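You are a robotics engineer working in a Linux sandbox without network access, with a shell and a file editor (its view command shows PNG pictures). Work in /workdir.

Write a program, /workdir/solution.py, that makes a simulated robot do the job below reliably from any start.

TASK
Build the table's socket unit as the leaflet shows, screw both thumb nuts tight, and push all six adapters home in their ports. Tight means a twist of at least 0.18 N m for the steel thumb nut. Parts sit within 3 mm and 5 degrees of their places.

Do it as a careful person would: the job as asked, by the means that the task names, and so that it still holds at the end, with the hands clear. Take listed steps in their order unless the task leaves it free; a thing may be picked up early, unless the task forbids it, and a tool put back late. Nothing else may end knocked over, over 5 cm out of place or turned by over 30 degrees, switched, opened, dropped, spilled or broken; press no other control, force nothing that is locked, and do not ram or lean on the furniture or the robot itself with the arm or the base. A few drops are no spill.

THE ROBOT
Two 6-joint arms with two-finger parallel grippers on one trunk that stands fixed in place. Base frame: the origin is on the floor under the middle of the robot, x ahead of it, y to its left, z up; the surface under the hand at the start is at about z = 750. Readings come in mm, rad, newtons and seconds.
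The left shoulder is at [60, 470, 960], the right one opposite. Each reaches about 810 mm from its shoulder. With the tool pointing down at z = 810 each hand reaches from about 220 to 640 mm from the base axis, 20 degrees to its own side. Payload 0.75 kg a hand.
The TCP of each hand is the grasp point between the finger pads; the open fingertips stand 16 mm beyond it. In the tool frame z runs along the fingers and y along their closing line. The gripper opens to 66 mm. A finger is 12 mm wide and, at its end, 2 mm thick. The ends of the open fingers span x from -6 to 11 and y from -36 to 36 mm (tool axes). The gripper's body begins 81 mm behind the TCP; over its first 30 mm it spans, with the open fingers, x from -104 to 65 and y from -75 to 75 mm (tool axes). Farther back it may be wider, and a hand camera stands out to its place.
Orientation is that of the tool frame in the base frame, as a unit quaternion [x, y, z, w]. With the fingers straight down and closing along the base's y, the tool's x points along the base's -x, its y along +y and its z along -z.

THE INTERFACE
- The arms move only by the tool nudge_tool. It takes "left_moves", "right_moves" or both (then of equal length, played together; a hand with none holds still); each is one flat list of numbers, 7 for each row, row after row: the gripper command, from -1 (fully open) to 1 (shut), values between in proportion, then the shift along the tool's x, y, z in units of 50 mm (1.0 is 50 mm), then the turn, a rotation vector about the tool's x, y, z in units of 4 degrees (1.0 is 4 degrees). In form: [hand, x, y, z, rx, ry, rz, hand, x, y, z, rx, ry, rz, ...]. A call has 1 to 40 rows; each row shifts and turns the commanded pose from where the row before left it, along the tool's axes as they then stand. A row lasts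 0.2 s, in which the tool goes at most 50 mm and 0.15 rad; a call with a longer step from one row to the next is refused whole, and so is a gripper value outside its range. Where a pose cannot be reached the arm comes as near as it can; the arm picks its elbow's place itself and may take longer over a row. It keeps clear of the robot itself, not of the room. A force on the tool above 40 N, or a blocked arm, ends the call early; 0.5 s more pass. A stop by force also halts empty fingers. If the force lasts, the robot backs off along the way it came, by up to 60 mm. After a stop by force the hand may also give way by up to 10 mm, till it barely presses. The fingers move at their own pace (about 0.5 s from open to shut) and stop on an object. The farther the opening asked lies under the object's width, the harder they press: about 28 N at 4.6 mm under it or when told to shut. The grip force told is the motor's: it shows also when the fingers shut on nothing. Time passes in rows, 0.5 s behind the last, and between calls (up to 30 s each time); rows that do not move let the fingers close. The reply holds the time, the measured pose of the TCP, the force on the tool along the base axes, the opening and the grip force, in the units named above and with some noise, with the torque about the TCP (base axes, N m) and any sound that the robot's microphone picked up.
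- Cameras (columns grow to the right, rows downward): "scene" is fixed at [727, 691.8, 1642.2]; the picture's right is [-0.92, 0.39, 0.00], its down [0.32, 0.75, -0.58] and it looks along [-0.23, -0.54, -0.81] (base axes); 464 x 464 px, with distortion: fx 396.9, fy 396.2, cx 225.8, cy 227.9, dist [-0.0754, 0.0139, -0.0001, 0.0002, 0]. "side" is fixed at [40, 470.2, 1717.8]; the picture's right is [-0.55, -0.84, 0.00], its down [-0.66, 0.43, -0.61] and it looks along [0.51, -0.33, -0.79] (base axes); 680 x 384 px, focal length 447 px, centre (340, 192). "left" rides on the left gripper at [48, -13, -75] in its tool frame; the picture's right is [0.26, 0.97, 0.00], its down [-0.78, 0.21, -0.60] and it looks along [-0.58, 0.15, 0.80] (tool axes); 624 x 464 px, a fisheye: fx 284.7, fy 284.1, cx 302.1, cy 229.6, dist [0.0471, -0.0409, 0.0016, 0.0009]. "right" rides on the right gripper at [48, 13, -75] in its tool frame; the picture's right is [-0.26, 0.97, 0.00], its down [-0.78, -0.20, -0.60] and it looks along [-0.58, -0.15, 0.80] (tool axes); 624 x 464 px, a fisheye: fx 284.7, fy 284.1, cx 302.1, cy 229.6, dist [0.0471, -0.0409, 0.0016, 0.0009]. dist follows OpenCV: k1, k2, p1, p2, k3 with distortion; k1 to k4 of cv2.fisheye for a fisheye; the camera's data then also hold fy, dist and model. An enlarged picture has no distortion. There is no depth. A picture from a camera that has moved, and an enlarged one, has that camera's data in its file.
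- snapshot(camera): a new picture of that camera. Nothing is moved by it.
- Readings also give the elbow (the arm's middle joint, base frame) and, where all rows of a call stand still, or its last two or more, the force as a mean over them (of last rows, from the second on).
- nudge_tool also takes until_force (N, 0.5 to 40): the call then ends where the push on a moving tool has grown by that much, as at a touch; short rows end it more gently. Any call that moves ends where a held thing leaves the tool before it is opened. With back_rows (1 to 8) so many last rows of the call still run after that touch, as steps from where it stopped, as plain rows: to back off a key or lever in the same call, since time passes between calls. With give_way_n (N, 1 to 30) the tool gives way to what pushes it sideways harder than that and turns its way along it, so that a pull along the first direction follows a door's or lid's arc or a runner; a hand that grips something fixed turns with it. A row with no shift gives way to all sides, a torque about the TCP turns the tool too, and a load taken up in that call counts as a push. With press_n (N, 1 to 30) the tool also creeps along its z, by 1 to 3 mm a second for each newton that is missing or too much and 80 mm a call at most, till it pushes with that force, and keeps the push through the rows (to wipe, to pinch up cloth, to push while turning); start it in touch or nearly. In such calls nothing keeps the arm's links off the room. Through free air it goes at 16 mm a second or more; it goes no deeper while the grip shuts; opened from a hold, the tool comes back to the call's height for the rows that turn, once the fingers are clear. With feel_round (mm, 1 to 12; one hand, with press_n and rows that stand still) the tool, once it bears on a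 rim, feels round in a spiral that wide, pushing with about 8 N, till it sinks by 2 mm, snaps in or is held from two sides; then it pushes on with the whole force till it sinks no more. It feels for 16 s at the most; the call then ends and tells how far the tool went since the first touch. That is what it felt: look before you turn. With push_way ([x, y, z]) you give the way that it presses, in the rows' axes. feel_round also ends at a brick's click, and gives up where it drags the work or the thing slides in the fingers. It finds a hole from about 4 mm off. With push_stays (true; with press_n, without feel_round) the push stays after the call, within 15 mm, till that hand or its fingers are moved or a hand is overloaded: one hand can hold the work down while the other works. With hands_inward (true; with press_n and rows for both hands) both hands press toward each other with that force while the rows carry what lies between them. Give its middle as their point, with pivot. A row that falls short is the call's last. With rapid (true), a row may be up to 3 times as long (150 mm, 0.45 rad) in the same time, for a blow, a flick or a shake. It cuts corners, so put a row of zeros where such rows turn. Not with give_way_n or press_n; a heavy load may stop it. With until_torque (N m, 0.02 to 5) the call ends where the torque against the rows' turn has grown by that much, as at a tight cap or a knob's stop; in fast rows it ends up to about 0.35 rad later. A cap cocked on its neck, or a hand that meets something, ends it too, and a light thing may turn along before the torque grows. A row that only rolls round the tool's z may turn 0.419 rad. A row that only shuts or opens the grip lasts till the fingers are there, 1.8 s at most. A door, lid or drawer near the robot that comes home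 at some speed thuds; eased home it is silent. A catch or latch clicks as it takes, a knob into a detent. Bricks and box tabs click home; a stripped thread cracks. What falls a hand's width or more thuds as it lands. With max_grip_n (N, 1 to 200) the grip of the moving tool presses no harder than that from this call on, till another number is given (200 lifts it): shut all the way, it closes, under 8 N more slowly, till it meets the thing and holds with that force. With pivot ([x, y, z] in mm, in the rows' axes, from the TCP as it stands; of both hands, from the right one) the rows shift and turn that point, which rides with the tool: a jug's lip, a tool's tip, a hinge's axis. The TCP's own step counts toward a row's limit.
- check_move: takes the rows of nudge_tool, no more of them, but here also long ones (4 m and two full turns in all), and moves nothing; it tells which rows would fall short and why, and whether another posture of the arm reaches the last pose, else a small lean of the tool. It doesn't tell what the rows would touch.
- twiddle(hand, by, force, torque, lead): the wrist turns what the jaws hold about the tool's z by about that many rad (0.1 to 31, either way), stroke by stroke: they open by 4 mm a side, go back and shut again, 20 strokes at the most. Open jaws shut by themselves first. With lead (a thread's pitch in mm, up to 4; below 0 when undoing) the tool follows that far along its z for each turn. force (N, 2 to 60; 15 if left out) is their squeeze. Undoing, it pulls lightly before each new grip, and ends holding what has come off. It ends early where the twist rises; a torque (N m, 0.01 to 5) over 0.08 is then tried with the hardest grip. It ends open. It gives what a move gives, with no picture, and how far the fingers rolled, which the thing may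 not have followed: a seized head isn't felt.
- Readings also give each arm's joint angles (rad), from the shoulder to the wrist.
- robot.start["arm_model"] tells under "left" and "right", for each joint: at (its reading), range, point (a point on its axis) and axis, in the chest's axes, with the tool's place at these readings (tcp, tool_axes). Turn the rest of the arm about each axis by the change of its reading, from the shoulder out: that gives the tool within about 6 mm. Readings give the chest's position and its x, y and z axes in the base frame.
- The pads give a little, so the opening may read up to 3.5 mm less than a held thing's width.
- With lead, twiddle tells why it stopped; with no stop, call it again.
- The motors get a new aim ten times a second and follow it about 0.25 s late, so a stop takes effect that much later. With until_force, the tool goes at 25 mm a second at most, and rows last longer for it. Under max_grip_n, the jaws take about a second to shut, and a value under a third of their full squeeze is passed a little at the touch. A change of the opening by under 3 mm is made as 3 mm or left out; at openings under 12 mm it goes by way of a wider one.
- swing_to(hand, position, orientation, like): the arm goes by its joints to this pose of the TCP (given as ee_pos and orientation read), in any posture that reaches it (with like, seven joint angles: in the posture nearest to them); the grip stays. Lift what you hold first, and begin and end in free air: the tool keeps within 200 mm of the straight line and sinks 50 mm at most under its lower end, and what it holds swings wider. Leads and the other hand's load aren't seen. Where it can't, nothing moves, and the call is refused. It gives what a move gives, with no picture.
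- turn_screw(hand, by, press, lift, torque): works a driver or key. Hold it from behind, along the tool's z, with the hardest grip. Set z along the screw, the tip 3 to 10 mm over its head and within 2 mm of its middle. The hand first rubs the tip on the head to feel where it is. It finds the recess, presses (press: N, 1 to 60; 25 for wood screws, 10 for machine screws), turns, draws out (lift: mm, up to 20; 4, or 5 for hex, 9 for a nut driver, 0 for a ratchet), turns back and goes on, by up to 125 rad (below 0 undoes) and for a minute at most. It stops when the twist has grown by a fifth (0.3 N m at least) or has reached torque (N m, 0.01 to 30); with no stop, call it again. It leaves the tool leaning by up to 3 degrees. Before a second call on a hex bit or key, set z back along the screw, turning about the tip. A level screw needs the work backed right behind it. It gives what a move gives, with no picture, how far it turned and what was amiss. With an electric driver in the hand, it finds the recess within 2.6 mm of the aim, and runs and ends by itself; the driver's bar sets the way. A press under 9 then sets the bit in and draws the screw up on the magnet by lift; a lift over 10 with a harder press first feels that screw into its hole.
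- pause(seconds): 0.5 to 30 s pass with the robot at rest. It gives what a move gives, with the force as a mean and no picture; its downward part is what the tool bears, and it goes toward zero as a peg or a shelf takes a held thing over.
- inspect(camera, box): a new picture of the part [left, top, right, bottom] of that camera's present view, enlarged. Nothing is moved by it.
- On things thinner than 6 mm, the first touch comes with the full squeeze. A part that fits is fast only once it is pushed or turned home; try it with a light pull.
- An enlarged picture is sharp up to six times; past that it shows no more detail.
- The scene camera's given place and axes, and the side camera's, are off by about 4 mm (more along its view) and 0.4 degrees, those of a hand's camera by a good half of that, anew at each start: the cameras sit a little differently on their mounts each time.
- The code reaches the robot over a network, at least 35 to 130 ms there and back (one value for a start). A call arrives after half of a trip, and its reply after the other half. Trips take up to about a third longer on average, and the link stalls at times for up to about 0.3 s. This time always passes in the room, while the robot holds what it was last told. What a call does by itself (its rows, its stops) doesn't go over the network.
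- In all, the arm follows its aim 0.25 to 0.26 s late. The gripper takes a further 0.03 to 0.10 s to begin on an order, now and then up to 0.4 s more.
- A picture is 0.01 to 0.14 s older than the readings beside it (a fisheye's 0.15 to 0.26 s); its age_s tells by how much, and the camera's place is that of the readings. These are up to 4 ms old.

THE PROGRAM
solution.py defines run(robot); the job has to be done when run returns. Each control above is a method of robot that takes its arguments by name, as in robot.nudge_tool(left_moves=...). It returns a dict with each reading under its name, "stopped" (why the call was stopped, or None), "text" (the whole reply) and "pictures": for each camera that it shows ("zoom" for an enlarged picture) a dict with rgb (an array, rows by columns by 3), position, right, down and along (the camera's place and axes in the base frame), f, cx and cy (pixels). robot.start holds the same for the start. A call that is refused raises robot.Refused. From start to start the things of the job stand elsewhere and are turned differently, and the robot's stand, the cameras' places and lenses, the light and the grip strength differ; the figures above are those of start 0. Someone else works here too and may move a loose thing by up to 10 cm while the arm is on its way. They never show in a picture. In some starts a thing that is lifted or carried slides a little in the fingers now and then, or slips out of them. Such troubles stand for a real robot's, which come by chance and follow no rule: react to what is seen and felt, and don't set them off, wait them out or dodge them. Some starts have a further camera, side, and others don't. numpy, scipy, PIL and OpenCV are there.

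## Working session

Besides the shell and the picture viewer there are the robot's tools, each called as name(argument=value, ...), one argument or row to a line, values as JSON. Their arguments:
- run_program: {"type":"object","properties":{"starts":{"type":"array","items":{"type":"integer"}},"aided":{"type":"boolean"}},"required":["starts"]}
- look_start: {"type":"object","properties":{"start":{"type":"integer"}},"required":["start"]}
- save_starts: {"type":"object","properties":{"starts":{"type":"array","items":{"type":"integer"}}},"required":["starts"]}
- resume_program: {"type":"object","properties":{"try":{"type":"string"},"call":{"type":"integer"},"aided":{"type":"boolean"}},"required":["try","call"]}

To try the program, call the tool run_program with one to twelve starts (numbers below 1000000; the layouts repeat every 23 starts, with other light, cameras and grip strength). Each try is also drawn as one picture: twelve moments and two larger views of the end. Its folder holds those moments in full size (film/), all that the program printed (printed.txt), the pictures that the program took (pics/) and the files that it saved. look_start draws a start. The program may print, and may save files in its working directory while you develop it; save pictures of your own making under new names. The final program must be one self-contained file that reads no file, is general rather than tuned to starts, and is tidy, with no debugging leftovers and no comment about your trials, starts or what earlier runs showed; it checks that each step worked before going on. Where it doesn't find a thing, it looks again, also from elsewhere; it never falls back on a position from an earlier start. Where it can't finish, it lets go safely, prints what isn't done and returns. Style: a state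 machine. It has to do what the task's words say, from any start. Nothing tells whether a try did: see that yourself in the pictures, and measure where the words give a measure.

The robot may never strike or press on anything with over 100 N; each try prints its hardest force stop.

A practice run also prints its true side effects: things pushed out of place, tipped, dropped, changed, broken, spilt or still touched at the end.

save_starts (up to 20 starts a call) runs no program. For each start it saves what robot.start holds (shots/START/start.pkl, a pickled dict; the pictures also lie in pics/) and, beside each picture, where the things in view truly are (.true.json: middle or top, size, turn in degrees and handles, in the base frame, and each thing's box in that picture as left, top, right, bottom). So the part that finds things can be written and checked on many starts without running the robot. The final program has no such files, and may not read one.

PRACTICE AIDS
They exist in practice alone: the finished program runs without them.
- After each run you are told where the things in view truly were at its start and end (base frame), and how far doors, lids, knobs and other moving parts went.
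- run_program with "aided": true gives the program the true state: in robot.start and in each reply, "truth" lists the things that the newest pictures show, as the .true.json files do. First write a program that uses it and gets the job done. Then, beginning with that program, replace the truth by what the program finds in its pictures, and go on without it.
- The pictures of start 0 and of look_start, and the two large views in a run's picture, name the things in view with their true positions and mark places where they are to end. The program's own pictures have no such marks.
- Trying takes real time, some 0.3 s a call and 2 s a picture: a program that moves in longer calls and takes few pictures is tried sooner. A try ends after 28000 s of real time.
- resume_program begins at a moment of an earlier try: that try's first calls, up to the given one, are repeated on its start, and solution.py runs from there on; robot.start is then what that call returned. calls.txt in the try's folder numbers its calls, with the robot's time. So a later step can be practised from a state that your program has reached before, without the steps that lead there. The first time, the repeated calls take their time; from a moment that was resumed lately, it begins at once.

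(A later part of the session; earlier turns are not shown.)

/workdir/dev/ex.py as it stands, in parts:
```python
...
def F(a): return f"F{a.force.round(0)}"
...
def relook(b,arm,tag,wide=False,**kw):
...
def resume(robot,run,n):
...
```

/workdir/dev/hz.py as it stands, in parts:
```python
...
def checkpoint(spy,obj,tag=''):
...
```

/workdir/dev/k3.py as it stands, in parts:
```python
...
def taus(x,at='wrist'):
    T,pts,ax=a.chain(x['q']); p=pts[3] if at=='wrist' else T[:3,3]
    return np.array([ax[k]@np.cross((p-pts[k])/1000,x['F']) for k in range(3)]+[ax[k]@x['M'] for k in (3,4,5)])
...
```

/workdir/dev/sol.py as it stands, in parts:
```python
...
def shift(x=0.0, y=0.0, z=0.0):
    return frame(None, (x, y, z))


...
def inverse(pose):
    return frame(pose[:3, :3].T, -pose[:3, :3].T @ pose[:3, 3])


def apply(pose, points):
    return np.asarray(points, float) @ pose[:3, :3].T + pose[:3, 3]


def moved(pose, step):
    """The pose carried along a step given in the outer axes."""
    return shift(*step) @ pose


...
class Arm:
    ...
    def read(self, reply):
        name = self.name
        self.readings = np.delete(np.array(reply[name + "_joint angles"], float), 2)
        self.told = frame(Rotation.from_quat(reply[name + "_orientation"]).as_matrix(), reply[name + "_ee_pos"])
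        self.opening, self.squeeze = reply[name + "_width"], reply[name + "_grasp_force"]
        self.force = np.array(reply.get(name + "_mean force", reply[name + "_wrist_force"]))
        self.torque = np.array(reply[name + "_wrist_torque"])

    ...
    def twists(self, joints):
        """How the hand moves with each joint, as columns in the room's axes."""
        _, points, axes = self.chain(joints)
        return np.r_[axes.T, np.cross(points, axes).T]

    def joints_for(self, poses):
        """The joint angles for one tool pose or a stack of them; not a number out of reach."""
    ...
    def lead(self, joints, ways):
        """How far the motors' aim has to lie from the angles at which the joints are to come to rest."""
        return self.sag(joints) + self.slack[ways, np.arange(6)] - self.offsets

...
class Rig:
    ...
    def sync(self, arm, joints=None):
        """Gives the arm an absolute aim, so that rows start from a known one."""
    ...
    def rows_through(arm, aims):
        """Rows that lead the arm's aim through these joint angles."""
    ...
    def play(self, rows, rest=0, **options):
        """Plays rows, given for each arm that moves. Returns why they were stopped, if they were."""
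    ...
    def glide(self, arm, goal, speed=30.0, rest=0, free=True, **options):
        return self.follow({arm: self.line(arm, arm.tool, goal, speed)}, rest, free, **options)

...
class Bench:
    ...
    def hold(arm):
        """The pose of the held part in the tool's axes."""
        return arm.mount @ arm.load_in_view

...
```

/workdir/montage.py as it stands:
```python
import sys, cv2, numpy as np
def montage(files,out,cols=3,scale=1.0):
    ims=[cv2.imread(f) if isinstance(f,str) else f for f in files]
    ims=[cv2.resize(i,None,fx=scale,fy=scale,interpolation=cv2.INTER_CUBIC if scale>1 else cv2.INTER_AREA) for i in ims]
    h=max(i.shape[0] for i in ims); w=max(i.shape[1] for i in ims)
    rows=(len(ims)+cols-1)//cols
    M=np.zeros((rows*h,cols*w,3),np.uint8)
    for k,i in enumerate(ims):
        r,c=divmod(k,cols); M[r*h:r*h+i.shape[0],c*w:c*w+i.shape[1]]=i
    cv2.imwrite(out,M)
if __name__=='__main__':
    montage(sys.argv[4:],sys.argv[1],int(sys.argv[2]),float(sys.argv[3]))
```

```bash
cd /workdir && cat dev/hz.py dev/world.py dev/ex.py dev/sp.py dev/dv.py dev/mock.py dev/p1.py; echo ------; cat runs/015_start17/solution.py; echo -----; cat solution.py
```

```text
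"""dev harness: logs calls, keeps truth, checkpoints"""
import sys,pickle,time,os,glob; sys.path.insert(0,'/workdir'); sys.path.insert(0,'/workdir/dev')
from sol import *
import sol
np.set_printoptions(suppress=True,linewidth=170,precision=2)
def fp(T): return f"{T[:3,3].round(1)} r{np.degrees(rotvec(T)).round(2)}"
class Spy:
    def __init__(s,robot,n=0):
        s._r=robot; s.start=robot.start; s.Refused=robot.Refused; s.n=n; s.log=[]; s.truth={}; s.last=robot.start; s._note(robot.start)
    def _note(s,r):
        t=r.get('truth')
        if t:
            s.raw=t
            th=t['things'] if isinstance(t,dict) and 'things' in t else t
            if isinstance(th,dict): th=[x for v in th.values() for x in (v['things'] if isinstance(v,dict) else v)]
            s.things=th
    def __getattr__(s,name):
        if name.startswith('_') or name in('raw','things'): raise AttributeError(name)
        def f(**kw):
            s.n+=1; r=getattr(s._r,name)(**kw); s.last=r; s._note(r)
            s.log.append((s.n,name,kw,{k:v for k,v in r.items() if k!='pictures'})); return r
        return f
    def __getstate__(s): return {'n':s.n}
    def __setstate__(s,d): s.__dict__.update(d)
def checkpoint(spy,obj,tag=''):
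    os.makedirs('ck',exist_ok=True); pickle.dump(obj,open(f'ck/{spy.n:04d}.pkl','wb')); print(f'[ck {spy.n} t={spy.last.get("time_s")} {tag}]')
def restore(robot,run,n):
    obj=pickle.load(open(f'/workdir/runs/{run}/ck/{n:04d}.pkl','rb')); return obj,Spy(robot,n)
def travel(rig,arm,goal,obst,balls=None,rest=1):
    q=arm.joints_for(goal) if goal.shape==(4,4) else goal
    if not arm.aim_known: rig.sync(arm)
    st=route(arm,arm.joints,q,obst,hand_balls(arm.opening) if balls is None else balls)
    rig.follow({arm:[x for a,b in zip(st,st[1:]) for x in rig.sweep(arm,a,b)]},rest)
def view(arm,target,dist,yaw,tilt,up=0.12):
    R=hand_pointing(rad(yaw),rad(tilt))@arm.mount; way=unit(R[:3,2]-up*R[:3,1])
    return frame(R[:3,:3],np.asarray(target)-dist*way)@inverse(arm.mount)
def zoombox(cx,cy,half): return [cx-half,cy-half,cx+half,cy+half]
import traceback,contextlib
HS=housing_shape()
def logged(fn):
    def run(robot):
        with open('log.txt','w',buffering=1) as f, contextlib.redirect_stdout(f):
            t=time.time(); G.clear()
            try: fn(robot)
            except Exception: traceback.print_exc(file=f); G['crash']=1
            finally:
                if 'spy' in G: pickle.dump(G['spy'].log,open('log.pkl','wb'))
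                if 'pics' in G: pickle.dump(G['pics'],open('pics.pkl','wb'))
                print('real %.0f s'%(time.time()-t))
        if 'crash' in G: print('CRASH')
    return run
G={}
def keep(P,tag=''):
    "store a picture compactly"
    import copy; Q=copy.copy(P); Q.rgb=np.clip(P.rgb*P.table_colour,0,255).round().astype(np.uint8); Q.tag=tag; Q.__dict__.pop('hues',None); Q.arm=copy.copy(getattr(P,'arm',None)); Q.arm.camera=None; G.setdefault('pics',[]).append(Q)
def loadpics(run):
    L=pickle.load(open(f'/workdir/runs/{run}/pics.pkl','rb'))
    for Q in L: Q.raw=Q.rgb; Q.rgb=Q.rgb.astype(np.float32)/Q.table_colour
    return L
def sight(rig,arm,box,tag=''):
    P=rig.picture(arm,box); C=rig.calibration
    f=fit_shape(P,HS,C.housing,P.housing_doubt)
    pre=inverse(C.housing)@f.pose
    if f.support>0.7 and f.count>60: C.add(P,f)

    return P
BLIND=Obstacles([(np.eye(4),(340,-600,750),(900,600,830)),(np.eye(4),(660,-330,750),(900,330,1100))])
PARK=np.array([0.2,-0.3,1.75,0,1.5,0.3])
def calibrate(rig,n=5):
    C=rig.calibration; ob=BLIND
    for a in rig.arms: rig.sync(a)
    travel(rig,rig.right,PARK,ob)
    for a in rig.arms:
        s=a.side
        poses,ways=viewpoints(a,np.array([490,0,760]),330,0.45)
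        travel(rig,a,first_clear(poses,effort(a.joints,a.joints_for(poses))+10*ways[:,2]+3*np.abs((poses@a.mount)[:,0,0]),ob,hand_balls(66),30),ob)
        P=rig.picture(a); best=None
        for g in label_rows(P,750):
            f=fit_shape(P,HS,g,spread(g,(5,5,4),(8,8,25))); pass
            if best is None or f.support>best.support: best=f
        if C.housing is None: C.guess_housing(shift(*best.pose[:2,3],750)@turn(Z,heading(best.pose[:3,0])))
        C.add(P,best); keep(P,'first')
        for k in range(n):
            poses,ways=viewpoints(a,apply(C.housing,(-50*s,0,15)),240); ok=ways[:,2]<-0.6; poses=poses[ok]
            J=a.joints_for(poses); T=first_clear(poses,0.12*effort(a.joints,J)+5*(effort(a.joints,J)<0.8)-np.array([C.gain(a,j) for j in J]),ob,hand_balls(66),20)
            travel(rig,a,T,ob); pass
            keep(sight(rig,a,apply(C.housing,box_corners((-165,-45,0),(165,45,30)))),'cal')
        print(a.name,'off',np.degrees(a.offsets),'mnt',np.degrees(a.mount_error[:3]),a.mount_error[3:],'H',fp(C.housing))
        travel(rig,a,PARK,ob)

def aimbox(arm,target,mm):
    "zoom box round a point of the room"
    P=Picture.__new__(Picture); P.f,P.fy,P.centre,P.lens,P.dist=284.7,284.1,np.array([302.1,229.6]),'fisheye',np.array([0.0471,-0.0409,0.0016,0.0009]); P.pose=arm.tool@arm.mount
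    u=P.pixels(np.asarray(target,float)); half=max(52,284*np.arctan(mm/norm(target-P.pose[:3,3]))); return zoombox(u[0],u[1],half)
def truth_boxes(things,skip=()):
    out=[]
    for t in things:
        if any(t is s for s in skip): continue
        c=np.array(t['centre']); h=np.array(t['size'])/2
        if t['tilt']>20: h=np.array([h.max(),h.max(),(t['foot_top_z'][1]-t['foot_top_z'][0])/2])
        out.append((shift(*c)@turn(Z,rad(t['yaw'])),-h,h))
    return out
def fixed_boxes(H):
    return [(H,(-162,-45,0),(162,45,3.5)),(H,(-153.5,-26.2,0),(153.5,26.2,25.1)),(H,(-150,-7,0),(-136,7,38)),(H,(136,-7,0),(150,7,38)),(H,(-146,-3,0),(-140,3,60)),(H,(140,-3,0),(146,3,60)),
      (H@shift(0,150,0)@turn(X,-rad(12)),(-215,0,0),(215,150,330)),(H,(195,-130,0),(410,130,26)),(H,(-410,-130,0),(-190,130,10))]
"true layouts as Parts, for planning tests and aided experiments"
from hz import *
import json
def truth_list(i):
    seen={}
    for f in glob.glob(f'/workdir/shots/{i}/pics/*.true.json'):
        for t in json.load(open(f))['things']: seen[(t['name'],tuple(t['centre']))]=t
    return list(seen.values())
NAMES={'switch module':'black module','data module':'blue module','video module':'green module','network module':'yellow module','audio module':'orange module','memory stick':'blue plug','video receiver':'green plug','network adapter':'yellow plug','audio receiver':'orange plug','socket hood':'grey hood'}
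def true_pose(t,p):
    c=np.array(t['centre']); R=turn(Z,rad(t['yaw']))@turn(X,rad(t['tilt']))
    lo=p.corners.min(0); hi=p.corners.max(0)
    if p.name=='black module': hi=hi+[0,0,3]
    return shift(*c)@R@shift(*-(lo+hi)/2)
def true_parts(things):
    parts={p.name:p for p in all_parts()}
    mains=sorted([t for t in things if t['name']=='mains module'],key=lambda t:t['centre'][0]+(0 if t['foot_top_z'][0]>753 else 1000)); ch=[t for t in things if t['name']=='charger']; nuts=sorted([t for t in things if 'nut' in t['name']],key=lambda t:-t['centre'][2])
    for t in things:
        if t['name'] in NAMES: p=parts[NAMES[t['name']]]; p.pose=true_pose(t,p)
    for ts,ns in((mains,('white module','red module')),(ch,('white plug','red plug')),(nuts,('first nut','second nut'))):
        for t,n in zip(ts,ns): parts[n].pose=true_pose(t,parts[n])
    return parts
def true_housing(parts):
    w=parts['white module'].pose[:3,3]; h=parts['grey hood'].pose[:3,3]
    y0=min((-100,-50,0,50,100),key=lambda y:abs(y+5-h[1])); return shift(515 if h[0]<640 else 565,y0,750)@turn(Z,-np.pi/2)
def true_fixtures(P,H):
    flat=lambda T:shift(*T[:2,3],750)@turn(Z,heading(T[:3,0]))
    return [(flat(P['white module'].pose),*b) for b in MODULE_TRAY_BOXES]+[(flat(P['blue plug'].pose),*b) for b in PLUG_TRAY_BOXES]+[(H@shift(0,150,0)@turn(X,-rad(15)),(-195,0,0),(195,20,340)),(H,(-195,150,0),(195,345,5))]
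def fill(b,i,things=None):
    P=true_parts(things or truth_list(i))
    for p in b.parts: p.pose=P[p.name].pose
    if b.housing is None: b.calibration.guess_housing(true_housing(P))
    b.fixtures=true_fixtures(P,b.housing)
def layout_of(robot):
    t=[x for x in robot.start['truth'] if x['name']=='switch module' or x['name']=='video module' or x['name']=='socket hood']
    return min(range(23),key=lambda i:sum(min(norm(np.subtract(x['centre'],y['centre'])) for y in truth_list(i) if y['name']==x['name']) for x in t))
if __name__=='__main__':
    for i in range(23):
        T=truth_list(i); P=true_parts(T); H=true_housing(P)
        print(i,len(T),H[:2,3],'hood',P['grey hood'].pose[:2,3],'white',P['white module'].pose[:2,3],round(np.degrees(heading(P['white module'].pose[:3,0]))),'blueA',P['blue plug'].pose[:2,3] if P['blue plug'].pose is not None else None,[(t['centre'],t['yaw'],t['tilt']) for t in T if t['name']=='charger' and abs(t['centre'][2]-761)>0])
"experimental skills"
from world import *
def deg(T): return np.degrees(rotvec(T))
def F(a): return f"F{a.force.round(0)}"
def near(part,angles=(0,-10,10)):
    m=apply(part.pose,part.middle); return [shift(*m)@turn(Z,rad(a))@shift(*-m)@part.pose for a in angles]
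def take(b,part,st,plays=(11,7,4),on_table=True):
    arm,rig=st.arm,b.rig; ob=b.obstacles(part); tool=part.pose@st.grasp.pose
    play,gap=finger_room(ob,tool,st.grasp.width,plays)
    arm.grip=1-2*min(st.grasp.width+2*play,66)/66
    b.travel(arm,tool@shift(z=-HOVER))
    P=rig.picture(arm,apply(part.pose,part.middle+(part.corners-part.middle)*1.5)); f=b.fit_part(P,part,near(part),14); keep(P,'hover '+part.name); P=G['pics'][-1]; P.fits=[(part.shape,f.pose)]
    print(' hover',part.name,'play',play,'gap %.1f'%gap,'sup %.2f n %d'%(f.support,f.count),'moved',(f.pose[:3,3]-part.pose[:3,3]),deg(f.pose@inverse(part.pose)))
    if f.support<0.4: raise Trouble('not seen')
    part.pose=f.pose; tool=part.pose@st.grasp.pose
    rig.glide(arm,tool@shift(z=-20)); rig.glide(arm,tool,speed=10); m=inverse(tool)@arm.tool
    ok=rig.settle(arm,tool,(0,0,PAD),(1,1,1),1.0,3); print('   at grasp',fp(m),'->',ok,fp(inverse(tool)@arm.tool))
    rig.set_opening(arm,0); print('   shut',arm.opening,arm.squeeze,fp(inverse(tool)@arm.tool),F(arm))
    hold=inverse(arm.tool)@part.pose; hold[1,3]-=apply(hold,apply(st.grasp.pose,(0,0,PAD)))[1]
    arm.load,arm.load_in_view=part,inverse(arm.mount)@hold
    rig.glide(arm,moved(arm.tool,(0,0,LIFT)),speed=20,free=False); print('   lifted',arm.opening,arm.squeeze)
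def relook(b,arm,tag,wide=False,**kw):
    part=arm.load; pts=apply(arm.tool@b.hold(arm),part.corners)
    if wide: pts=np.r_[pts,apply(b.housing,HOUSING_CORNERS)]
    P=b.rig.picture(arm,pts); f=b.fit_load(P,**kw); new=inverse(P.pose)@f.pose; old=b.hold(arm); d=arm.mount@new@inverse(old); d=shift(z=-PAD)@d@shift(z=PAD)
    if f.support>0.45: arm.load_in_view=new
    H=b.fit_housing(P,b.load_solids(P)) if wide else None
    keep(P,tag); G['pics'][-1].fits=[(part.shape,P.pose@arm.load_in_view)]+([(b.housing_shape,H)] if H is not None else [])
    print('  ',tag,'load sup %.2f n %d'%(f.support,f.count),'change',fp(d),'housing',None if H is None else fp(inverse(b.housing)@H))
    return H
def setup(robot,n=4):
    spy=G['spy']=Spy(robot); b=Bench(spy); b.layout=layout_of(robot); calibrate(b.rig,n); fill(b,b.layout); checkpoint(spy,b); return b,spy
def resume(robot,run,n):
    b,spy=restore(robot,run,n); renew(b); G['spy']=b.rig.robot=spy; return b,spy
def tru(spy,part):
    c=apply(part.pose,part.middle); t=min(spy.things,key=lambda t:norm(np.subtract(t['centre'],c))); return t['name'],t['centre'],t['yaw'],t['tilt']

def renew(b):
    new=all_parts(); b.housing_shape=housing_shape()
    for p,q in zip(b.parts,new):
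        for k,v in q.__dict__.items():
            if k not in p.__dict__ or k in('shape','grasps','boxes','corners','middle','balls','radius'): p.__dict__[k]=v
"sp.py RUN cols scale idx... : montage of kept pictures"
from hz import *
from dv import overlay
from montage import montage
L=loadpics(sys.argv[1]); ims=[]
idx=[i for a in sys.argv[4:] for i in (range(int(a.split('-')[0]),int(a.split('-')[1])+1) if '-' in a else [int(a)])] or range(len(L))
for i in idx:
    if i>=len(L): break
    im=overlay(L[i],getattr(L[i],'fits',[])); cv2.putText(im,f'{i} {L[i].tag}',(5,24),0,0.8,(0,255,255),2); ims.append(im)
montage(ims,'/workdir/v/m.png',int(sys.argv[2]),float(sys.argv[3]))
import sys,pickle,time,json,glob; sys.path.insert(0,'/workdir'); sys.path.insert(0,'/workdir/dev')
from sol import *
from montage import montage
np.set_printoptions(suppress=True,linewidth=170,precision=2)
def told(r,h): return frame(Rotation.from_quat(r[h+'_orientation']).as_matrix(),r[h+'_ee_pos'])
def jq(r,h): return np.delete(np.array(r[h+'_joint angles']),2)
def handpic(c,p,r,tc=None):
    P=Picture(p,tc)
    if c in('left','right'):
        M=inverse(P.told_pose)@told(r,c); P.blockers=[planes_in(M,s) for s in finger_solids(r[c+'_width'])]
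    return P
def overlay(P,items,scale=1.0,gain=150,text=None,solids=()):
    im=cv2.resize(np.clip(P.rgb[:,:,::-1]*gain,0,255).astype(np.uint8),None,fx=scale,fy=scale,interpolation=cv2.INTER_CUBIC)
    cols=[(255,0,255),(0,255,255),(255,255,0),(0,255,0)]
    for k,(shape,pose) in enumerate(items):
        eye=(inverse(pose)@P.pose)[:3,3]; pts=shape.seen_from(eye)[0]; pts=pts[~hidden(eye,pts,shape.solids)]; W=apply(pose,pts); W=W[P.shows(W,solids)]
        for x,y in (P.pixels(W)+.5)*scale-.5: cv2.circle(im,(int(round(x*4)),int(round(y*4))),3,cols[k%4],-1,shift=2)
    if text: cv2.putText(im,text,(5,18),0,.55,(0,255,255),2)
    return im
def fp(T): return f"{T[:3,3].round(1)} r{np.degrees(rotvec(T)).round(2)}"
def rectify(P,F,xr,yr,step=1.0,grid=50,gain=150):
    "view of the plane z=0 of frame F; image right = F x, up = F y"
    xs,ys=np.meshgrid(np.arange(xr[0],xr[1],step),np.arange(yr[1],yr[0],-step))
    im=np.clip(P.colours(P.pixels(apply(F,np.stack([xs,ys,0*xs],-1))))[:,:,::-1]*gain,0,255).astype(np.uint8).copy()
    if grid:
        for x in range(int(np.ceil(xr[0]/grid))*grid,int(xr[1]),grid):
            cv2.putText(im,str(x),(int((x-xr[0])/step)+2,12),0,.4,(0,255,255),1); im[::4,int((x-xr[0])/step)]=(0,255,255)
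        for y in range(int(np.ceil(yr[0]/grid))*grid,int(yr[1]),grid):
            r=min(len(im)-1,int((yr[1]-y)/step)); cv2.putText(im,str(y),(2,r-2),0,.4,(0,255,255),1); im[r,::4]=(0,255,255)
    return im
"""kinematic stand-in for catching plain bugs"""
from hz import *
class Mock:
    class Refused(Exception): pass
    def __init__(s,i):
        s.start=pickle.load(open(f'/workdir/shots/{i}/start.pkl','rb')); s.r=dict(s.start); s.arm={n:Arm(n,s.start) for n in('left','right')}; s.T={n:a.told for n,a in s.arm.items()}
        s.start['truth']=json.load(open(glob.glob(f'/workdir/shots/{i}/pics/*scene.true.json')[0]))['things']
    def out(s):
        for n,a in s.arm.items():
            q=a.joints_for(s.T[n]); assert not np.isnan(q).any(); q=q-a.sag(q); T=a.pose_at(q)
            s.r[n+'_joint angles']=np.insert(q,2,0); s.r[n+'_ee_pos']=T[:3,3]; s.r[n+'_orientation']=Rotation.from_matrix(T[:3,:3]).as_quat()
        return dict(s.r)
    def swing_to(s,hand,position,orientation,like): s.T[hand]=frame(Rotation.from_quat(orientation).as_matrix(),position); return s.out()
    def nudge_tool(s,**k):
        for n in s.arm:
            for r in np.reshape(k.get(n+'_moves',[]),(-1,7)):
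                assert norm(r[1:4])<=1 and norm(r[4:])*rad(4)<=.15
                s.T[n]=s.T[n]@frame(rot(r[4:]*rad(4)),r[1:4]*50); s.r['time_s']+=.2; s.r[n+'_width']=33*(1-r[0])
        return s.out()
import json
if __name__=='__main__':
    rig=Rig(Mock(0)); ob=BLIND
    for a in rig.arms:
        rig.sync(a); travel(rig,a,PARK,ob); print(fp(a.tool))
        poses,ways=viewpoints(a,np.array([530,20*a.side,760]),330); print(len(poses))
        T=first_clear(poses,effort(a.joints,a.joints_for(poses))+10*ways[:,2]+3*np.abs((poses@a.mount)[:,0,0]),ob,hand_balls(66),30); print(fp(T),(T@a.mount)[:3,2])
        t=time.time(); travel(rig,a,T,ob); print(time.time()-t,fp(a.tool),rig.reply['time_s'])
        rig.calibration.guess_housing(shift(515,0,750)@turn(Z,-np.pi/2)); print(rig.calibration.gain(a,a.joints))
        print(rig.settle(a,moved(T,(1,2,3))),fp(a.tool))
from world import *
from mock import Mock
def desc(st):
    T=st.goal@st.grasp.pose; return f"{st.arm.name[0]} w{st.grasp.width:.0f} tilt{np.degrees(np.arccos(-T[2,2])):.0f}{'H' if T[2,0]>0 else 'L'}"+('' if st.last else f" ->{st.goal[:2,3].round()}")
for i in map(int,sys.argv[1:]):
    b=Bench(Mock(i)); fill(b,i); t=time.time(); out=[]
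    for p in b.parts[:7]:
        G0=b.housing@shift(BAYS[p.colour],0,3.3); ob=b.obstacles(p)
        spots=[shift(x,y,750)@turn(Z,rad(a)) for x,y in((290,0),(290,80),(290,-80)) for a in range(0,180,30)]
        plan=plan_carries(p,b.arms,[G0@shift(z=6)],spots,ob,ob)
        out.append(p.colour[:3]+': '+(' | '.join(desc(s) for s in plan) if plan else 'NONE')); p.pose=G0
    print(i,'%.1fs'%(time.time()-t),'; '.join(out))
------
import sys; sys.path.insert(0,'/workdir/dev')
from ex import *
def txt(r): return ' | '.join(l for l in r['text'].split('\n') if not any(l.startswith(k) for k in('left_','right_','chest','time_s','left joints','right joints')))
@logged
def run(robot):
    b,spy=resume(robot,'013_start17',139); spy.n=145; rig=b.rig
    for a in b.arms: a.read(robot.start); rig.lose_aim(a); a.load=None
    for p in b.parts[:4]: p.pose=b.housing@shift(BAYS[p.colour],0,8)
    p=b.part('blue','plug'); seat=shift(BAYS['blue'],0,50); ob=b.obstacles(p)
    plan=plan_carries(p,b.arms,[b.housing@seat,b.housing@seat@HALF_TURN],[],ob,ob,1)
    st=plan[0]; arm=st.arm; T=st.goal@st.grasp.pose; seat=inverse(b.housing)@st.goal
    print('==',p.name,arm.name,'w',st.grasp.width,'tilt %.0f'%np.degrees(np.arccos(-T[2,2])),'H' if T[2,0]>0 else 'L',fp(seat))
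    take(b,p,st); H=b.housing
    tool=lambda h,dx=0:H@shift(y=dx)@seat@shift(z=h)@inverse(b.hold(arm))
    rel=lambda:inverse(H@seat)@arm.tool@b.hold(arm)
    b.travel(arm,tool(45)); rig.glide(arm,tool(25),rest=1)
    H2=relook(b,arm,'high',True); H=b.housing if H2 is None else H2; foot=apply(b.hold(arm),(0,0,-9))
    for dx in (4,2,0):
        rig.glide(arm,tool(13,dx),speed=10); ok=rig.settle(arm,tool(12,dx),foot,tries=3); print('dx',dx,'settled',ok,fp(rel()),F(arm))
        if dx==4: checkpoint(spy,b)
        for n in (4,8,14,22):
            r=rig.call('nudge_tool',**{arm.name+'_moves':[1,0,0,0,0,0,0]*8},press_n=n,push_way=(arm.tool[:3,:3].T@-Z).tolist()); rig.lose_aim(arm); print('   press',n,fp(rel()),F(arm),txt(r))
        relook(b,arm,'pressed',True); print('   seen',fp(rel()),tru(spy,b.part('blue','module')),[(t['centre'],t['yaw'],t['tilt']) for t in spy.things if t['name']=='memory stick'])
        if rel()[2,3]<3: break
        rig.sync(arm); rig.glide(arm,moved(arm.tool,(0,0,8)),free=False)
    rig.sync(arm); rig.set_opening(arm,st.grasp.width+14); arm.load=None; p.pose=b.housing@seat
    rig.glide(arm,moved(arm.tool@shift(z=-35),(0,0,15)),free=False,rest=1)
    P=rig.picture(arm,apply(p.pose,p.corners*1.5)); keep(P,'after'); print('   truth',tru(spy,p))
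    # nut
    p=b.part('first','nut'); seat=shift(STUD_X,0,STUD_TOP); ob=b.obstacles(p); p.grasps=[g for g in p.grasps if g.cost==0]
    plan=plan_carries(p,b.arms,[b.housing@seat@turn(Z,rad(a)) for a in range(0,360,30)],[],ob,ob,1)
    st=plan[0]; arm=st.arm; seat=inverse(b.housing)@st.goal
    take(b,p,st); H=b.housing
    b.travel(arm,tool(45)); rig.glide(arm,tool(20),rest=1)
    H2=relook(b,arm,'high',True,degrees=(1,1,.01)); H=b.housing if H2 is None else H2; foot=apply(b.hold(arm),(0,0,0))
    rig.glide(arm,tool(4),speed=10); ok=rig.settle(arm,tool(3),foot,tries=4); print('settled',ok,fp(rel()),F(arm)); checkpoint(spy,b)
    nut=lambda:[(t['centre'],t['yaw'],t['tilt']) for t in spy.things if 'nut' in t['name'] and t['centre'][2]>780]
    r=rig.call('nudge_tool',**{arm.name+'_moves':[1,0,0,0,0,0,0]*2},press_n=6,feel_round=3); rig.lose_aim(arm); print('   feel',fp(rel()),F(arm),txt(r))
    relook(b,arm,'felt',True,degrees=(1,1,.01)); print('   seen',fp(rel()),nut()); checkpoint(spy,b)
    for k in range(2):
        r=rig.call('twiddle',hand=arm.name,by=6.3,lead=1.0,torque=0.25); rig.lose_aim(arm); print('   twiddle',r['time_s'],fp(rel()),F(arm),arm.opening,txt(r))
        P=rig.picture(arm,apply(H@seat,p.corners*1.5)); keep(P,'twiddled'); print(nut())
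    checkpoint(spy,b)
-----
import sys; sys.path.insert(0,'/workdir/dev')
from ex import *
@logged
def run(robot):
    spy=G['spy']=Spy(robot); rig=Rig(spy); a=rig.right; D=[]
    for x in rig.arms: rig.sync(x)
    travel(rig,rig.left,PARK,BLIND)
    T=shift(500,-30,880)@hand_pointing(rad(90),rad(30)); a.grip=1.0
    travel(rig,a,T,BLIND,rest=3)
    def note(tag):
        r=rig.reply; D.append(dict(tag=tag,qa=a.aim_joints.copy(),q=a.readings.copy(),told=a.told.copy(),F=a.force.copy(),F1=r['right_wrist_force'],M=a.torque.copy(),t=r['time_s']))
    def sw(q):
        aim=a.pose_at(q); rig.call('swing_to',hand='right',position=aim[:3,3].tolist(),orientation=Rotation.from_matrix(aim[:3,:3]).as_quat().tolist(),like=np.insert(q,2,0).tolist()); a.aim,a.aim_joints=aim,q
    for k in range(10): rig.call('pause',seconds=1); note('pause')
    for k in range(12): rig.play({a:[]},2); note('zero')
    q0=a.aim_joints.copy()
    for k in range(12): sw(q0); note('swing')
    for k in range(12): sw(q0+[0,0,0,0,0,.004*(k%4)]); note('swing5')
    for k in range(12): rig.play({a:rig.rows_through(a,[q0+[0,0,0,0,0,.004*(k%4)]])},2); note('row5')
    for j,step,n in((2,.003,6),(4,.003,5)):
        for k in list(range(1,n+1))+list(range(n-1,-n-1,-1))+list(range(-n+1,1)):
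            q=q0.copy(); q[j]+=k*step; sw(q); note(f'sw{j}')
    pickle.dump(D,open('D.pkl','wb'))
```

View /workdir/start0/pics/000_scene.png

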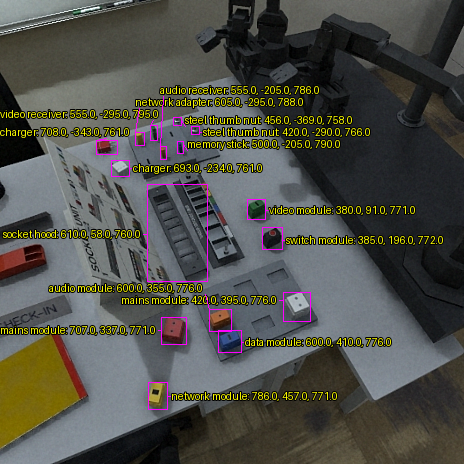

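View /workdir/start0/pics/000_side.png

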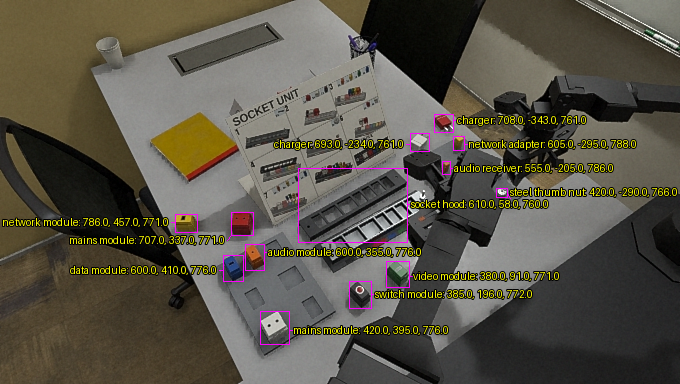

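```bash
cd /workdir/dev && cat k1.py k3.py; sed -n 1,60p ../runs/016_start17/solution.py; cat ../runs/015_start17/log.txt | cut -c1-330
```

```text
from hz import *
def replay(run,lay):
    L=pickle.load(open(f'/workdir/runs/{run}/log.pkl','rb')); st=pickle.load(open(f'/workdir/shots/{lay}/start.pkl','rb')); A={n:Arm(n,st) for n in('left','right')}; aim={'left':None,'right':None}; out=[]
    for n,name,kw,r in L:
        if name=='swing_to': aim[kw['hand']]=frame(Rotation.from_quat(kw['orientation']).as_matrix(),kw['position']); hs=[kw['hand']]
        elif name=='nudge_tool':
            hs=[h for h in A if h+'_moves' in kw]
            for h in hs:
                if 'press_n' in kw or r['stopped']: aim[h]=None
                if aim[h] is not None:
                    for row in np.reshape(kw[h+'_moves'],(-1,7)): aim[h]=aim[h]@frame(rot(row[4:]*rad(4)),row[1:4]*50)
        else:
            if 'hand' in kw: aim[kw['hand']]=None
            continue
        for h in hs:
            if aim[h] is None: continue
            a=A[h]; a.read(r); qa=a.joints_for(aim[h]); qm=a.joints_for(a.told); T,pts,ax=a.chain(qm)
            Fv=np.array(r[h+'_wrist_force']); M=np.array(r[h+'_wrist_torque'])
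            tau=np.array([ax[k]@(np.cross((T[:3,3]-pts[k])/1000,Fv)+M) for k in range(6)])
            grav=np.array([ax[k]@np.cross((apply(T,(0,0,-100))-pts[k])/1000,-Z) for k in range(6)])
            out.append(dict(n=n,h=h,qa=qa,q=a.readings,qm=qm,tau=tau,grav=grav,sag=a.sag(qm),t=r['time_s'],name=name,rows=len(kw.get(h+'_moves',[]))//7,T=T))
    return out
if __name__=='__main__':
  for run,lay in(('013_start5',5),('013_start12',12),('013_start17',17),('015_start17',17)):
    D=replay(run,lay)
    for h in('left','right'):
        d=[x for x in D if x['h']==h]
        if len(d)<20: continue
        e=np.array([x['qa']-x['qm'] for x in d]); tau=np.array([x['tau'] for x in d]); g=np.array([x['grav'] for x in d]); print(run,h,len(d),'qm-q rms',(np.array([x['qm']-x['q'] for x in d]).std(0)*1000))
        for k in range(6):
            A=np.c_[e[:,k],g[:,k],np.ones(len(d))]; c=np.linalg.lstsq(A,tau[:,k],rcond=None)[0]; print('  j',k,'K',c.round(2),'res %.3f'%(tau[:,k]-A@c).std(),'tau sd %.2f'%tau[:,k].std(),'e sd %.1f'%(e[:,k].std()*1000))
from hz import *
st=pickle.load(open(f'/workdir/shots/5/start.pkl','rb')); a=Arm('right',st)
def taus(x,at='wrist'):
    T,pts,ax=a.chain(x['q']); p=pts[3] if at=='wrist' else T[:3,3]
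    return np.array([ax[k]@np.cross((p-pts[k])/1000,x['F']) for k in range(3)]+[ax[k]@x['M'] for k in (3,4,5)])
if __name__=='__main__':
  D=pickle.load(open(f'/workdir/runs/{sys.argv[1]}/D.pkl','rb')); q0=D[0]['qa']
  for x in D[:4]: print(x['q'],x['told'][:3,3],x['F'],x['F1'],x['M'])
  for j in range(6):
    d=[x for x in D if x['tag']==j]; print('joint',j)
    print(' aim',np.array([(x['qa'][j]-q0[j])*1000 for x in d]).round().astype(int))
    print(' q  ',np.array([(x['q'][j]-q0[j])*1000 for x in d]).round().astype(int))
    print(' tau',np.array([taus(x)[j]*(10 if j<3 else 100) for x in d]).round().astype(int))
    print(' others moved',(np.ptp([x['q'] for x in d],axis=0)*1000).round(),'tau sd',np.std([taus(x) for x in d],axis=0))
import sys; sys.path.insert(0,'/workdir/dev')
from ex import *
@logged
def run(robot):
    spy=G['spy']=Spy(robot); rig=Rig(spy); a=rig.right; D=[]
    for x in rig.arms: rig.sync(x)
    travel(rig,rig.left,PARK,BLIND)
    T=shift(500,-30,880)@hand_pointing(rad(90),rad(30)); a.grip=1.0
    travel(rig,a,T,BLIND,rest=3)
    def note(tag):
        r=rig.reply; D.append(dict(tag=tag,qa=a.aim_joints.copy(),q=a.readings.copy(),told=a.told.copy(),F=a.force.copy(),F1=r['right_wrist_force'],M=a.torque.copy(),t=r['time_s']))
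    for k in range(4): rig.call('pause',seconds=0.5); note('still')
    q0=a.aim_joints.copy()
    for j,step,n in((0,.002,4),(1,.005,7),(2,.003,6),(3,.003,5),(4,.003,5),(5,.004,3)):
        for k in list(range(1,n+1))+list(range(n-1,-n-1,-1))+list(range(-n+1,1)):
            q=q0.copy(); q[j]+=k*step; rig.play({a:rig.rows_through(a,[q])},2); note(j)
    pickle.dump(D,open('D.pkl','wb'))
    # contact on the bare table
    T=shift(300,-20,766+8)@hand_pointing(rad(90),rad(35)); travel(rig,a,moved(T,(0,0,60)),BLIND); rig.glide(a,moved(T,(0,0,10)),rest=2)
    for k in range(14):
        q=a.joints_for(moved(a.aim,(0,0,-3))); rig.play({a:rig.rows_through(a,[q])},2); note('down')
        if a.force[2]>18: break
    q0=a.aim_joints.copy()
    for j,step in((0,.015),(1,.008),(2,.008),(3,.02),(4,.015)):
        for k in (1,2,1,0,-1,-2,-1,0):
            q=q0.copy(); q[j]+=k*step
            if rig.play({a:rig.rows_through(a,[q])},2): print('stopped'); break
            note(10+j)
    pickle.dump(D,open('D.pkl','wb'))
== blue plug right w 9 tilt 30 H [18.  0. 50.] r[0. 0. 0.]
 hover blue plug play 11 gap 11.0 sup 0.69 n 56 moved [ 2.39  5.14 -0.49] [-0.17 -0.11  0.89]
   at grasp [-1.  -0.3 -0.1] r[0.01 0.03 0.22] -> True [-1.  -0.3 -0.1] r[0.01 0.03 0.22]
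   shut 7.8 33.6 [-0.9  0.9  0.5] r[0.   0.03 0.22] F[-11.  -3.   4.]
   lifted 7.8 33.5
   high load sup 0.90 n 25 change [0.  0.8 0.2] r[ 0.27 -1.07  0.06] housing [ 0.3 -0.5  0. ] r[-0.04 -0.09  0.07]
dx 4 settled False [0.3 3.2 7.7] r[-0.3  -0.06 -0.04] F[22. 16. -4.]
[ck 161 t=249.4 ]
   press 4 [-3.2  7.9  7.9] r[ 1.09  1.18 -0.2 ] F[12.  8.  2.] 
   press 8 [-4.3  9.   8. ] r[ 1.11  1.62 -0.36] F[-6. -5. 10.] 
   press 14 [-6.9 10.7  7.2] r[ 1.45  2.41 -0.51] F[-6. -6. 14.] 
   press 22 [-12.9  13.4   5.7] r[ 2.48  3.73 -0.48] F[-4. -4. 20.] 
   pressed load sup 0.80 n 26 change [ 2.  -0.2  0.7] r[ 0.04 -3.47  0.11] housing [ 0.1 -0.2 -0. ] r[ 0.04 -0.02  0.08]
   seen [-13.7  13.2   6.2] r[ 2.34  0.27 -0.66] ('data module', [515.0, -18.0, 779.0], -90.0, 1) [([526.0, -6.0, 824.0], -91.0, 5)]
dx 2 settled False [ 0.1  2.4 11.8] r[-0.2  -0.02  0.37] F[-13.  -8.   2.]
   press 4 [-1.5  3.6  6.4] r[-0.31  0.5   0.1 ] F[-10.  -7.   6.] 
   press 8 [-2.5  4.   6.1] r[-0.2   0.84 -0.  ] F[-5. -5. 11.] 
   press 14 [-6.9  2.5  3.3] r[-0.13  1.29  0.01] F[-8. -7. 14.] 
   press 22 [-12.7   2.8  -1.7] r[0.19 2.33 0.13] F[-13. -10.  20.] 
   pressed load sup 0.44 n 27 change [-0.7 -0.3 -0.9] r[ 0.   -0.98  0.05] housing [ 0.1  0.2 -0. ] r[ 0.07 -0.03  0.1 ]
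   seen [-12.7   2.7  -1.6] r[0.18 2.33 0.1 ] ('data module', [516.0, -17.0, 779.0], -90.0, 4) [([516.0, -9.0, 819.0], -90.0, 20)]
   truth ('memory stick', [516.0, -13.0, 819.0], -90.0, 16)
 hover first nut play 11 gap 3.6 sup 0.70 n 86 moved [3.9  5.09 4.58] [-1.43 -0.21 -7.73]
   at grasp [-0.8 -0.2  0.4] r[-0.   -0.15  0.19] -> True [-0.8 -0.2  0.4] r[-0.   -0.15  0.19]
   shut 24.4 33.0 [-0.4  0.1  0.6] r[-0.16 -0.11  0.27] F[1. 0. 4.]
   lifted 24.4 33.0
   high load sup 0.90 n 74 change [-0.4  1.3  2.9] r[ 0.14  0.87 -0.  ] housing [-0.   0.5 -0.1] r[0.12 0.03 0.01]
settled True [0.2 0.1 4.3] r[ 0.02 -0.08  0.14] F[ 2.  0. -6.]
[ck 194 t=295.6 ]
   feel [-2.7  2.4 -9.3] r[0.98 0.32 0.09] F[4. 3. 4.] the right tool went since the first touch: [-0.1, -0.7, -10.0] | stopped in row 2 (right hand): it sank and bears again, or is held from two sides; the commanded pose is now the measured one
   felt load sup 0.90 n 74 change [-1.  -0.1 -0.2] r[ 0.12 -0.58 -0.  ] housing [-0.3  0.7 -0.1] r[0.16 0.05 0.03]
   seen [-1.5  2.2 -9.1] r[ 0.83 -0.26  0.1 ] [([516.0, -142.0, 808.0], -78.0, 5)]
[ck 196 t=None ]
   twiddle 332.0 [ 0.   1.8 -8.9] r[  0.89  -0.12 -10.6 ] F[-2. -2. -0.] 25.0 fingers rolled: 0.576 | strokes: 4 | stopped: the arm has no room for the strokes
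[([515.0, -142.0, 807.0], -107.0, 0)]
   twiddle 356.0 [  1.5   1.  -10. ] r[  0.55   0.8  -51.25] F[8. 6. 2.] 25.2 fingers rolled: 0.052 | strokes: 3 | stopped: the arm has no room for the strokes
[([515.0, -142.0, 807.0], -109.0, 0)]
[ck 200 t=None ]
real 151 s
```

```bash
cd /workdir/dev && cat > k4.py <<'E'
from k3 import *
for run in ('016_start17','016_start4'):
    D=pickle.load(open(f'/workdir/runs/{run}/D.pkl','rb'))
    d=[x for x in D if x['tag']=='down' or (isinstance(x['tag'],int) and x['tag']>=10)]
    e=np.array([x['qa']-x['q']-a.sag(x['q']) for x in d]); tau=np.array([taus(x) for x in d])
    print(run,len(d))
    for k in range(6):
        A=np.c_[tau[:,k],np.ones(len(d))]; c=np.linalg.lstsq(A,e[:,k],rcond=None)[0]; A2=np.c_[e[:,k],np.ones(len(d))]; c2=np.linalg.lstsq(A2,tau[:,k],rcond=None)[0]
        print(k,'K between %.1f and %.1f'%(c2[0],1/c[0]),'e sd %.1f'%(e[:,k].std()*1000),'res %.1f'%((e[:,k]-A@c).std()*1000))
E
python3 k4.py
```

```text
016_start17 48
0 K between -62.2 and -102.5 e sd 7.7 res 4.8
1 K between -257.8 and -336.5 e sd 6.6 res 3.2
2 K between -121.0 and -169.8 e sd 5.0 res 2.7
3 K between -3.7 and -30.1 e sd 9.9 res 9.2
4 K between -20.2 and -155.4 e sd 4.9 res 4.5
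5 K between -0.7 and -138.9 e sd 9.7 res 9.7
016_start4 49
0 K between -59.7 and -102.0 e sd 7.4 res 4.8
1 K between -233.2 and -303.9 e sd 6.9 res 3.3
2 K between -126.9 and -188.1 e sd 4.9 res 2.8
3 K between -2.4 and -49.4 e sd 10.8 res 10.6
4 K between -28.5 and -122.8 e sd 4.8 res 4.2
5 K between -2.6 and -37.5 e sd 10.7 res 10.3
```

```bash
cd /workdir && cat >> dev/ex.py <<'E'
KJ=np.array([50,265,200,10,37,10.4])
def txt(r): return ' | '.join(l for l in r['text'].split('\n') if not any(l.startswith(k) for k in('left_','right_','chest','time_s','left joints','right joints')))
def bend(arm,q,force,point): return arm.twists(q).T@np.r_[np.cross(point,force),force]/1000/KJ
def push(b,arm,goal,newtons,point,n=4,rest=2,trim=0):
    q=arm.joints_for(goal); down=arm.joints_for(moved(goal,(0,0,-1)))-q
    arm.ways=np.where(np.abs(down)>2e-4,down>0,arm.ways).astype(int)
    aim=q+arm.lead(q,arm.ways)+bend(arm,q,-Z*newtons,point)+trim
    a0=arm.aim_joints.copy()
    return b.rig.play({arm:b.rig.rows_through(arm,[a0+(aim-a0)*k/n for k in range(1,n+1)])},rest)
E
cat > solution.py <<'E'
import sys; sys.path.insert(0,'/workdir/dev')
from ex import *
@logged
def run(robot):
    b,spy=resume(robot,'015_start17',161); rig=b.rig; arm=rig.right; p=arm.load
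    for a in b.arms: a.read(robot.start)
    seat=shift(BAYS['blue'],0,50); H=b.housing
    tool=lambda h,dx=0:H@shift(y=dx)@seat@shift(z=h)@inverse(b.hold(arm))
    rel=lambda:inverse(H@seat)@arm.tool@b.hold(arm)
    plug=lambda:[(t['centre'],t['yaw'],t['tilt']) for t in spy.things if t['name'] in('memory stick','data module')]
    rig.glide(arm,tool(35),rest=1,free=False)
    relook(b,arm,'own'); H2=relook(b,arm,'high',True); H=b.housing if H2 is None else H2; print(fp(rel()),plug())
    rig.glide(arm,tool(16),speed=10); print('at 16',fp(rel()))
    rig.glide(arm,tool(12),speed=5); print('at 12',fp(rel()))
    pt=apply(H@seat,(0,0,0))
    for h,n in ((6,0),(2,2),(0,4),(0,8),(0,12),(0,16),(0,20),(0,25),(0,30)):
        s=push(b,arm,tool(h),n,pt); print('push',h,n,fp(rel()),F(arm),'dq',((arm.joints-arm.joints_for(tool(rel()[2,3])))*1000).round(),s,txt(rig.reply))
        if n in(4,16,30): relook(b,arm,'pushed'); print('    ',fp(rel()),plug())
        if s: break
    if not arm.aim_known: rig.sync(arm)
    push(b,arm,arm.tool,0,pt); print('relaxed',fp(rel()),F(arm)); checkpoint(spy,b)
    for n in (-4,-8,-12,-18):
        s=push(b,arm,tool(2),n,pt); print('pull',n,fp(rel()),F(arm),s,txt(rig.reply))
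        if rel()[2,3]>5: break
    relook(b,arm,'pulled'); print('    ',fp(rel()),plug())
E
```

```text
(no output)
```

resume_program(
  try="015_start17",
  call=161,
  aided=true,
)

```text
start 17: the program ran to its end; ended at 275 s after 20 calls; force stops 0; side effects: su data plug is still touched; picture: runs/018_start17/film.png
truly, at the start (base frame, mm): switch module middle [568.0, 416.0, 772.0], turned -99.0 degrees; mains module middle [420.0, 345.0, 776.0], turned -90.0 degrees; mains module middle [401.0, 32.0, 771.0], turned -56.0 degrees; data module middle [600.0, 360.0, 776.0], turned -90.0 degrees; video module middle [378.0, 143.0, 771.0], turned 130.0 degrees; network module middle [691.0, 361.0, 771.0], turned 45.0 degrees; audio module middle [600.0, 305.0, 776.0], turned -90.0 degrees; socket hood middle [621.0, 13.0, 760.0], turned -90.0 degrees; charger middle [711.0, -355.0, 761.0], turned -134.0 degrees; charger middle [372.0, -157.0, 761.0], turned -178.0 degrees; memory stick middle [500.0, -255.0, 790.0], turned -90.0 degrees; video receiver middle [555.0, -345.0, 795.0], turned -90.0 degrees; network adapter middle [605.0, -345.0, 788.0], turned -90.0 degrees; audio receiver middle [555.0, -255.0, 786.0], turned -90.0 degrees; steel thumb nut middle [413.0, -66.0, 758.0], turned 113.0 degrees; steel thumb nut middle [420.0, -340.0, 766.0], turned -90.0 degrees
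truly, at the end (base frame, mm): switch module middle [515.0, 110.0, 780.0], turned -90.0 degrees; mains module middle [514.0, 71.0, 779.0], turned -90.0 degrees; mains module middle [515.0, 22.0, 779.0], turned -90.0 degrees; data module middle [514.0, -18.0, 779.0], turned -90.0 degrees; video module middle [378.0, 143.0, 771.0], turned 130.0 degrees; network module middle [691.0, 361.0, 771.0], turned 45.0 degrees; audio module middle [600.0, 305.0, 776.0], turned -90.0 degrees; socket hood middle [621.0, 13.0, 760.0], turned -90.0 degrees; charger middle [711.0, -355.0, 761.0], turned -134.0 degrees; charger middle [372.0, -157.0, 761.0], turned -178.0 degrees; memory stick middle [514.0, -12.0, 839.0], turned -92.0 degrees; video receiver middle [555.0, -345.0, 795.0], turned -90.0 degrees; network adapter middle [605.0, -345.0, 788.0], turned -90.0 degrees; audio receiver middle [555.0, -255.0, 786.0], turned -90.0 degrees; steel thumb nut middle [413.0, -66.0, 758.0], turned 113.0 degrees; steel thumb nut middle [420.0, -340.0, 766.0], turned -90.0 degrees
```

```bash
cd /workdir && cat runs/018_start17/log.txt | cut -c1-250; cd dev; python3 sp.py 018_start17 3 0.6
```

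```text
   own load sup 0.75 n 23 change [-0.   0.  -0.1] r[-0.12  0.34  0.18] housing None
   high load sup 0.89 n 25 change [-0.   0.  -0.1] r[ 0.18 -0.86 -0.11] housing [ 0.  -0.4  0.1] r[-0.04 -0.05  0.05]
[ 1.9  1.5 33.5] r[ 0.17 -0.51 -0.3 ] [([515.0, -18.0, 779.0], -90.0, 0), ([515.0, -19.0, 850.0], -91.0, 1)]
at 16 [-0.1 -0.  18. ] r[0.04 0.17 0.09]
at 12 [-0.6  0.4 14.4] r[0.04 0.17 0.11]
push 6 0 [-0.9  0.9  7.6] r[0.16 0.36 0.03] F[3. 2. 4.] dq [-1.  2. -3.  7. -4. -8.] None 
push 2 2 [-1.1  1.5  7.3] r[0.5  0.2  0.02] F[ 2.  1. 10.] dq [ 1.  2. -2.  2. -9. -7.] None 
push 0 4 [-1.1  2.2  7.4] r[ 1.02 -0.04  0.3 ] F[-4. -3. 12.] dq [  3.   2.  -3.  -7. -13.  -8.] None 
   pushed load sup 0.74 n 24 change [ 0.2  0.1 -0.1] r[-0.07  1.09  0.06] housing None
     [-1.6  2.3  7.6] r[1.05 1.05 0.22] [([515.0, -18.0, 779.0], -90.0, 0), ([515.0, -16.0, 824.0], -90.0, 2)]
push 0 8 [-1.2  1.9  7.5] r[ 2.19 -0.58  0.97] F[-4. -1. 15.] dq [  8.  -6.  11. -24. -25. -15.] None 
push 0 12 [3.  2.1 5.9] r[ 2.87 -2.33  1.6 ] F[-3. -0. 20.] dq [ 12.  -9.   8. -60. -13.  -6.] None 
push 0 16 [6.5 2.4 3.8] r[ 3.51 -3.56  2.16] F[-6. -2. 25.] dq [ 15. -12.   6. -88.  -2.  -4.] None 
   pushed load sup 0.29 n 26 change [ 2.  -0.3 -0.2] r[-0.11 -1.32  0.  ] housing None
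     [6.5 2.4 3.8] r[ 3.51 -3.56  2.16] [([515.0, -18.0, 779.0], -90.0, 0), ([514.0, -22.0, 822.0], -87.0, 14)]
push 0 20 [14.6  2.9 -5. ] r[ 3.34 -5.43  2.53] F[ 1.  2. 29.] dq [  10.  -14.   -0. -118.   27.    7.] None 
push 0 25 [17.5  3.3 -7.9] r[ 4.47 -7.18  3.22] F[ 1.  5. 31.] dq [  19.  -19.    0. -162.   30.   20.] None 
push 0 30 [ 20.1   3.8 -10.7] r[ 5.6  -9.    3.67] F[ 0.  6. 33.] dq [  27.  -23.    1. -202.   33.   32.] None 
   pushed load sup 0.19 n 23 change [-0.8  0.6  0.4] r[ 0.18  0.96 -0.02] housing None
     [ 20.1   3.8 -10.7] r[ 5.6  -9.    3.67] [([515.0, -19.0, 779.0], -90.0, 4), ([514.0, -33.0, 817.0], -84.0, 40)]
relaxed [ 19.6   3.6 -10.8] r[ 5.39 -9.02  3.46] F[-2. -2.  3.]
[ck 179 t=273.4 ]
pull -4 [-7.3  0.2 10. ] r[-0.42  1.94 -0.51] F[-4. -3.  1.] None 
   pulled load sup 0.27 n 22 change [-0.9  1.   0.2] r[0.14 0.95 0.18] housing None
     [-7.3  0.2 10. ] r[-0.42  1.94 -0.51] [([514.0, -18.0, 779.0], -90.0, 0), ([514.0, -12.0, 839.0], -92.0, 53)]
real 36 s
```

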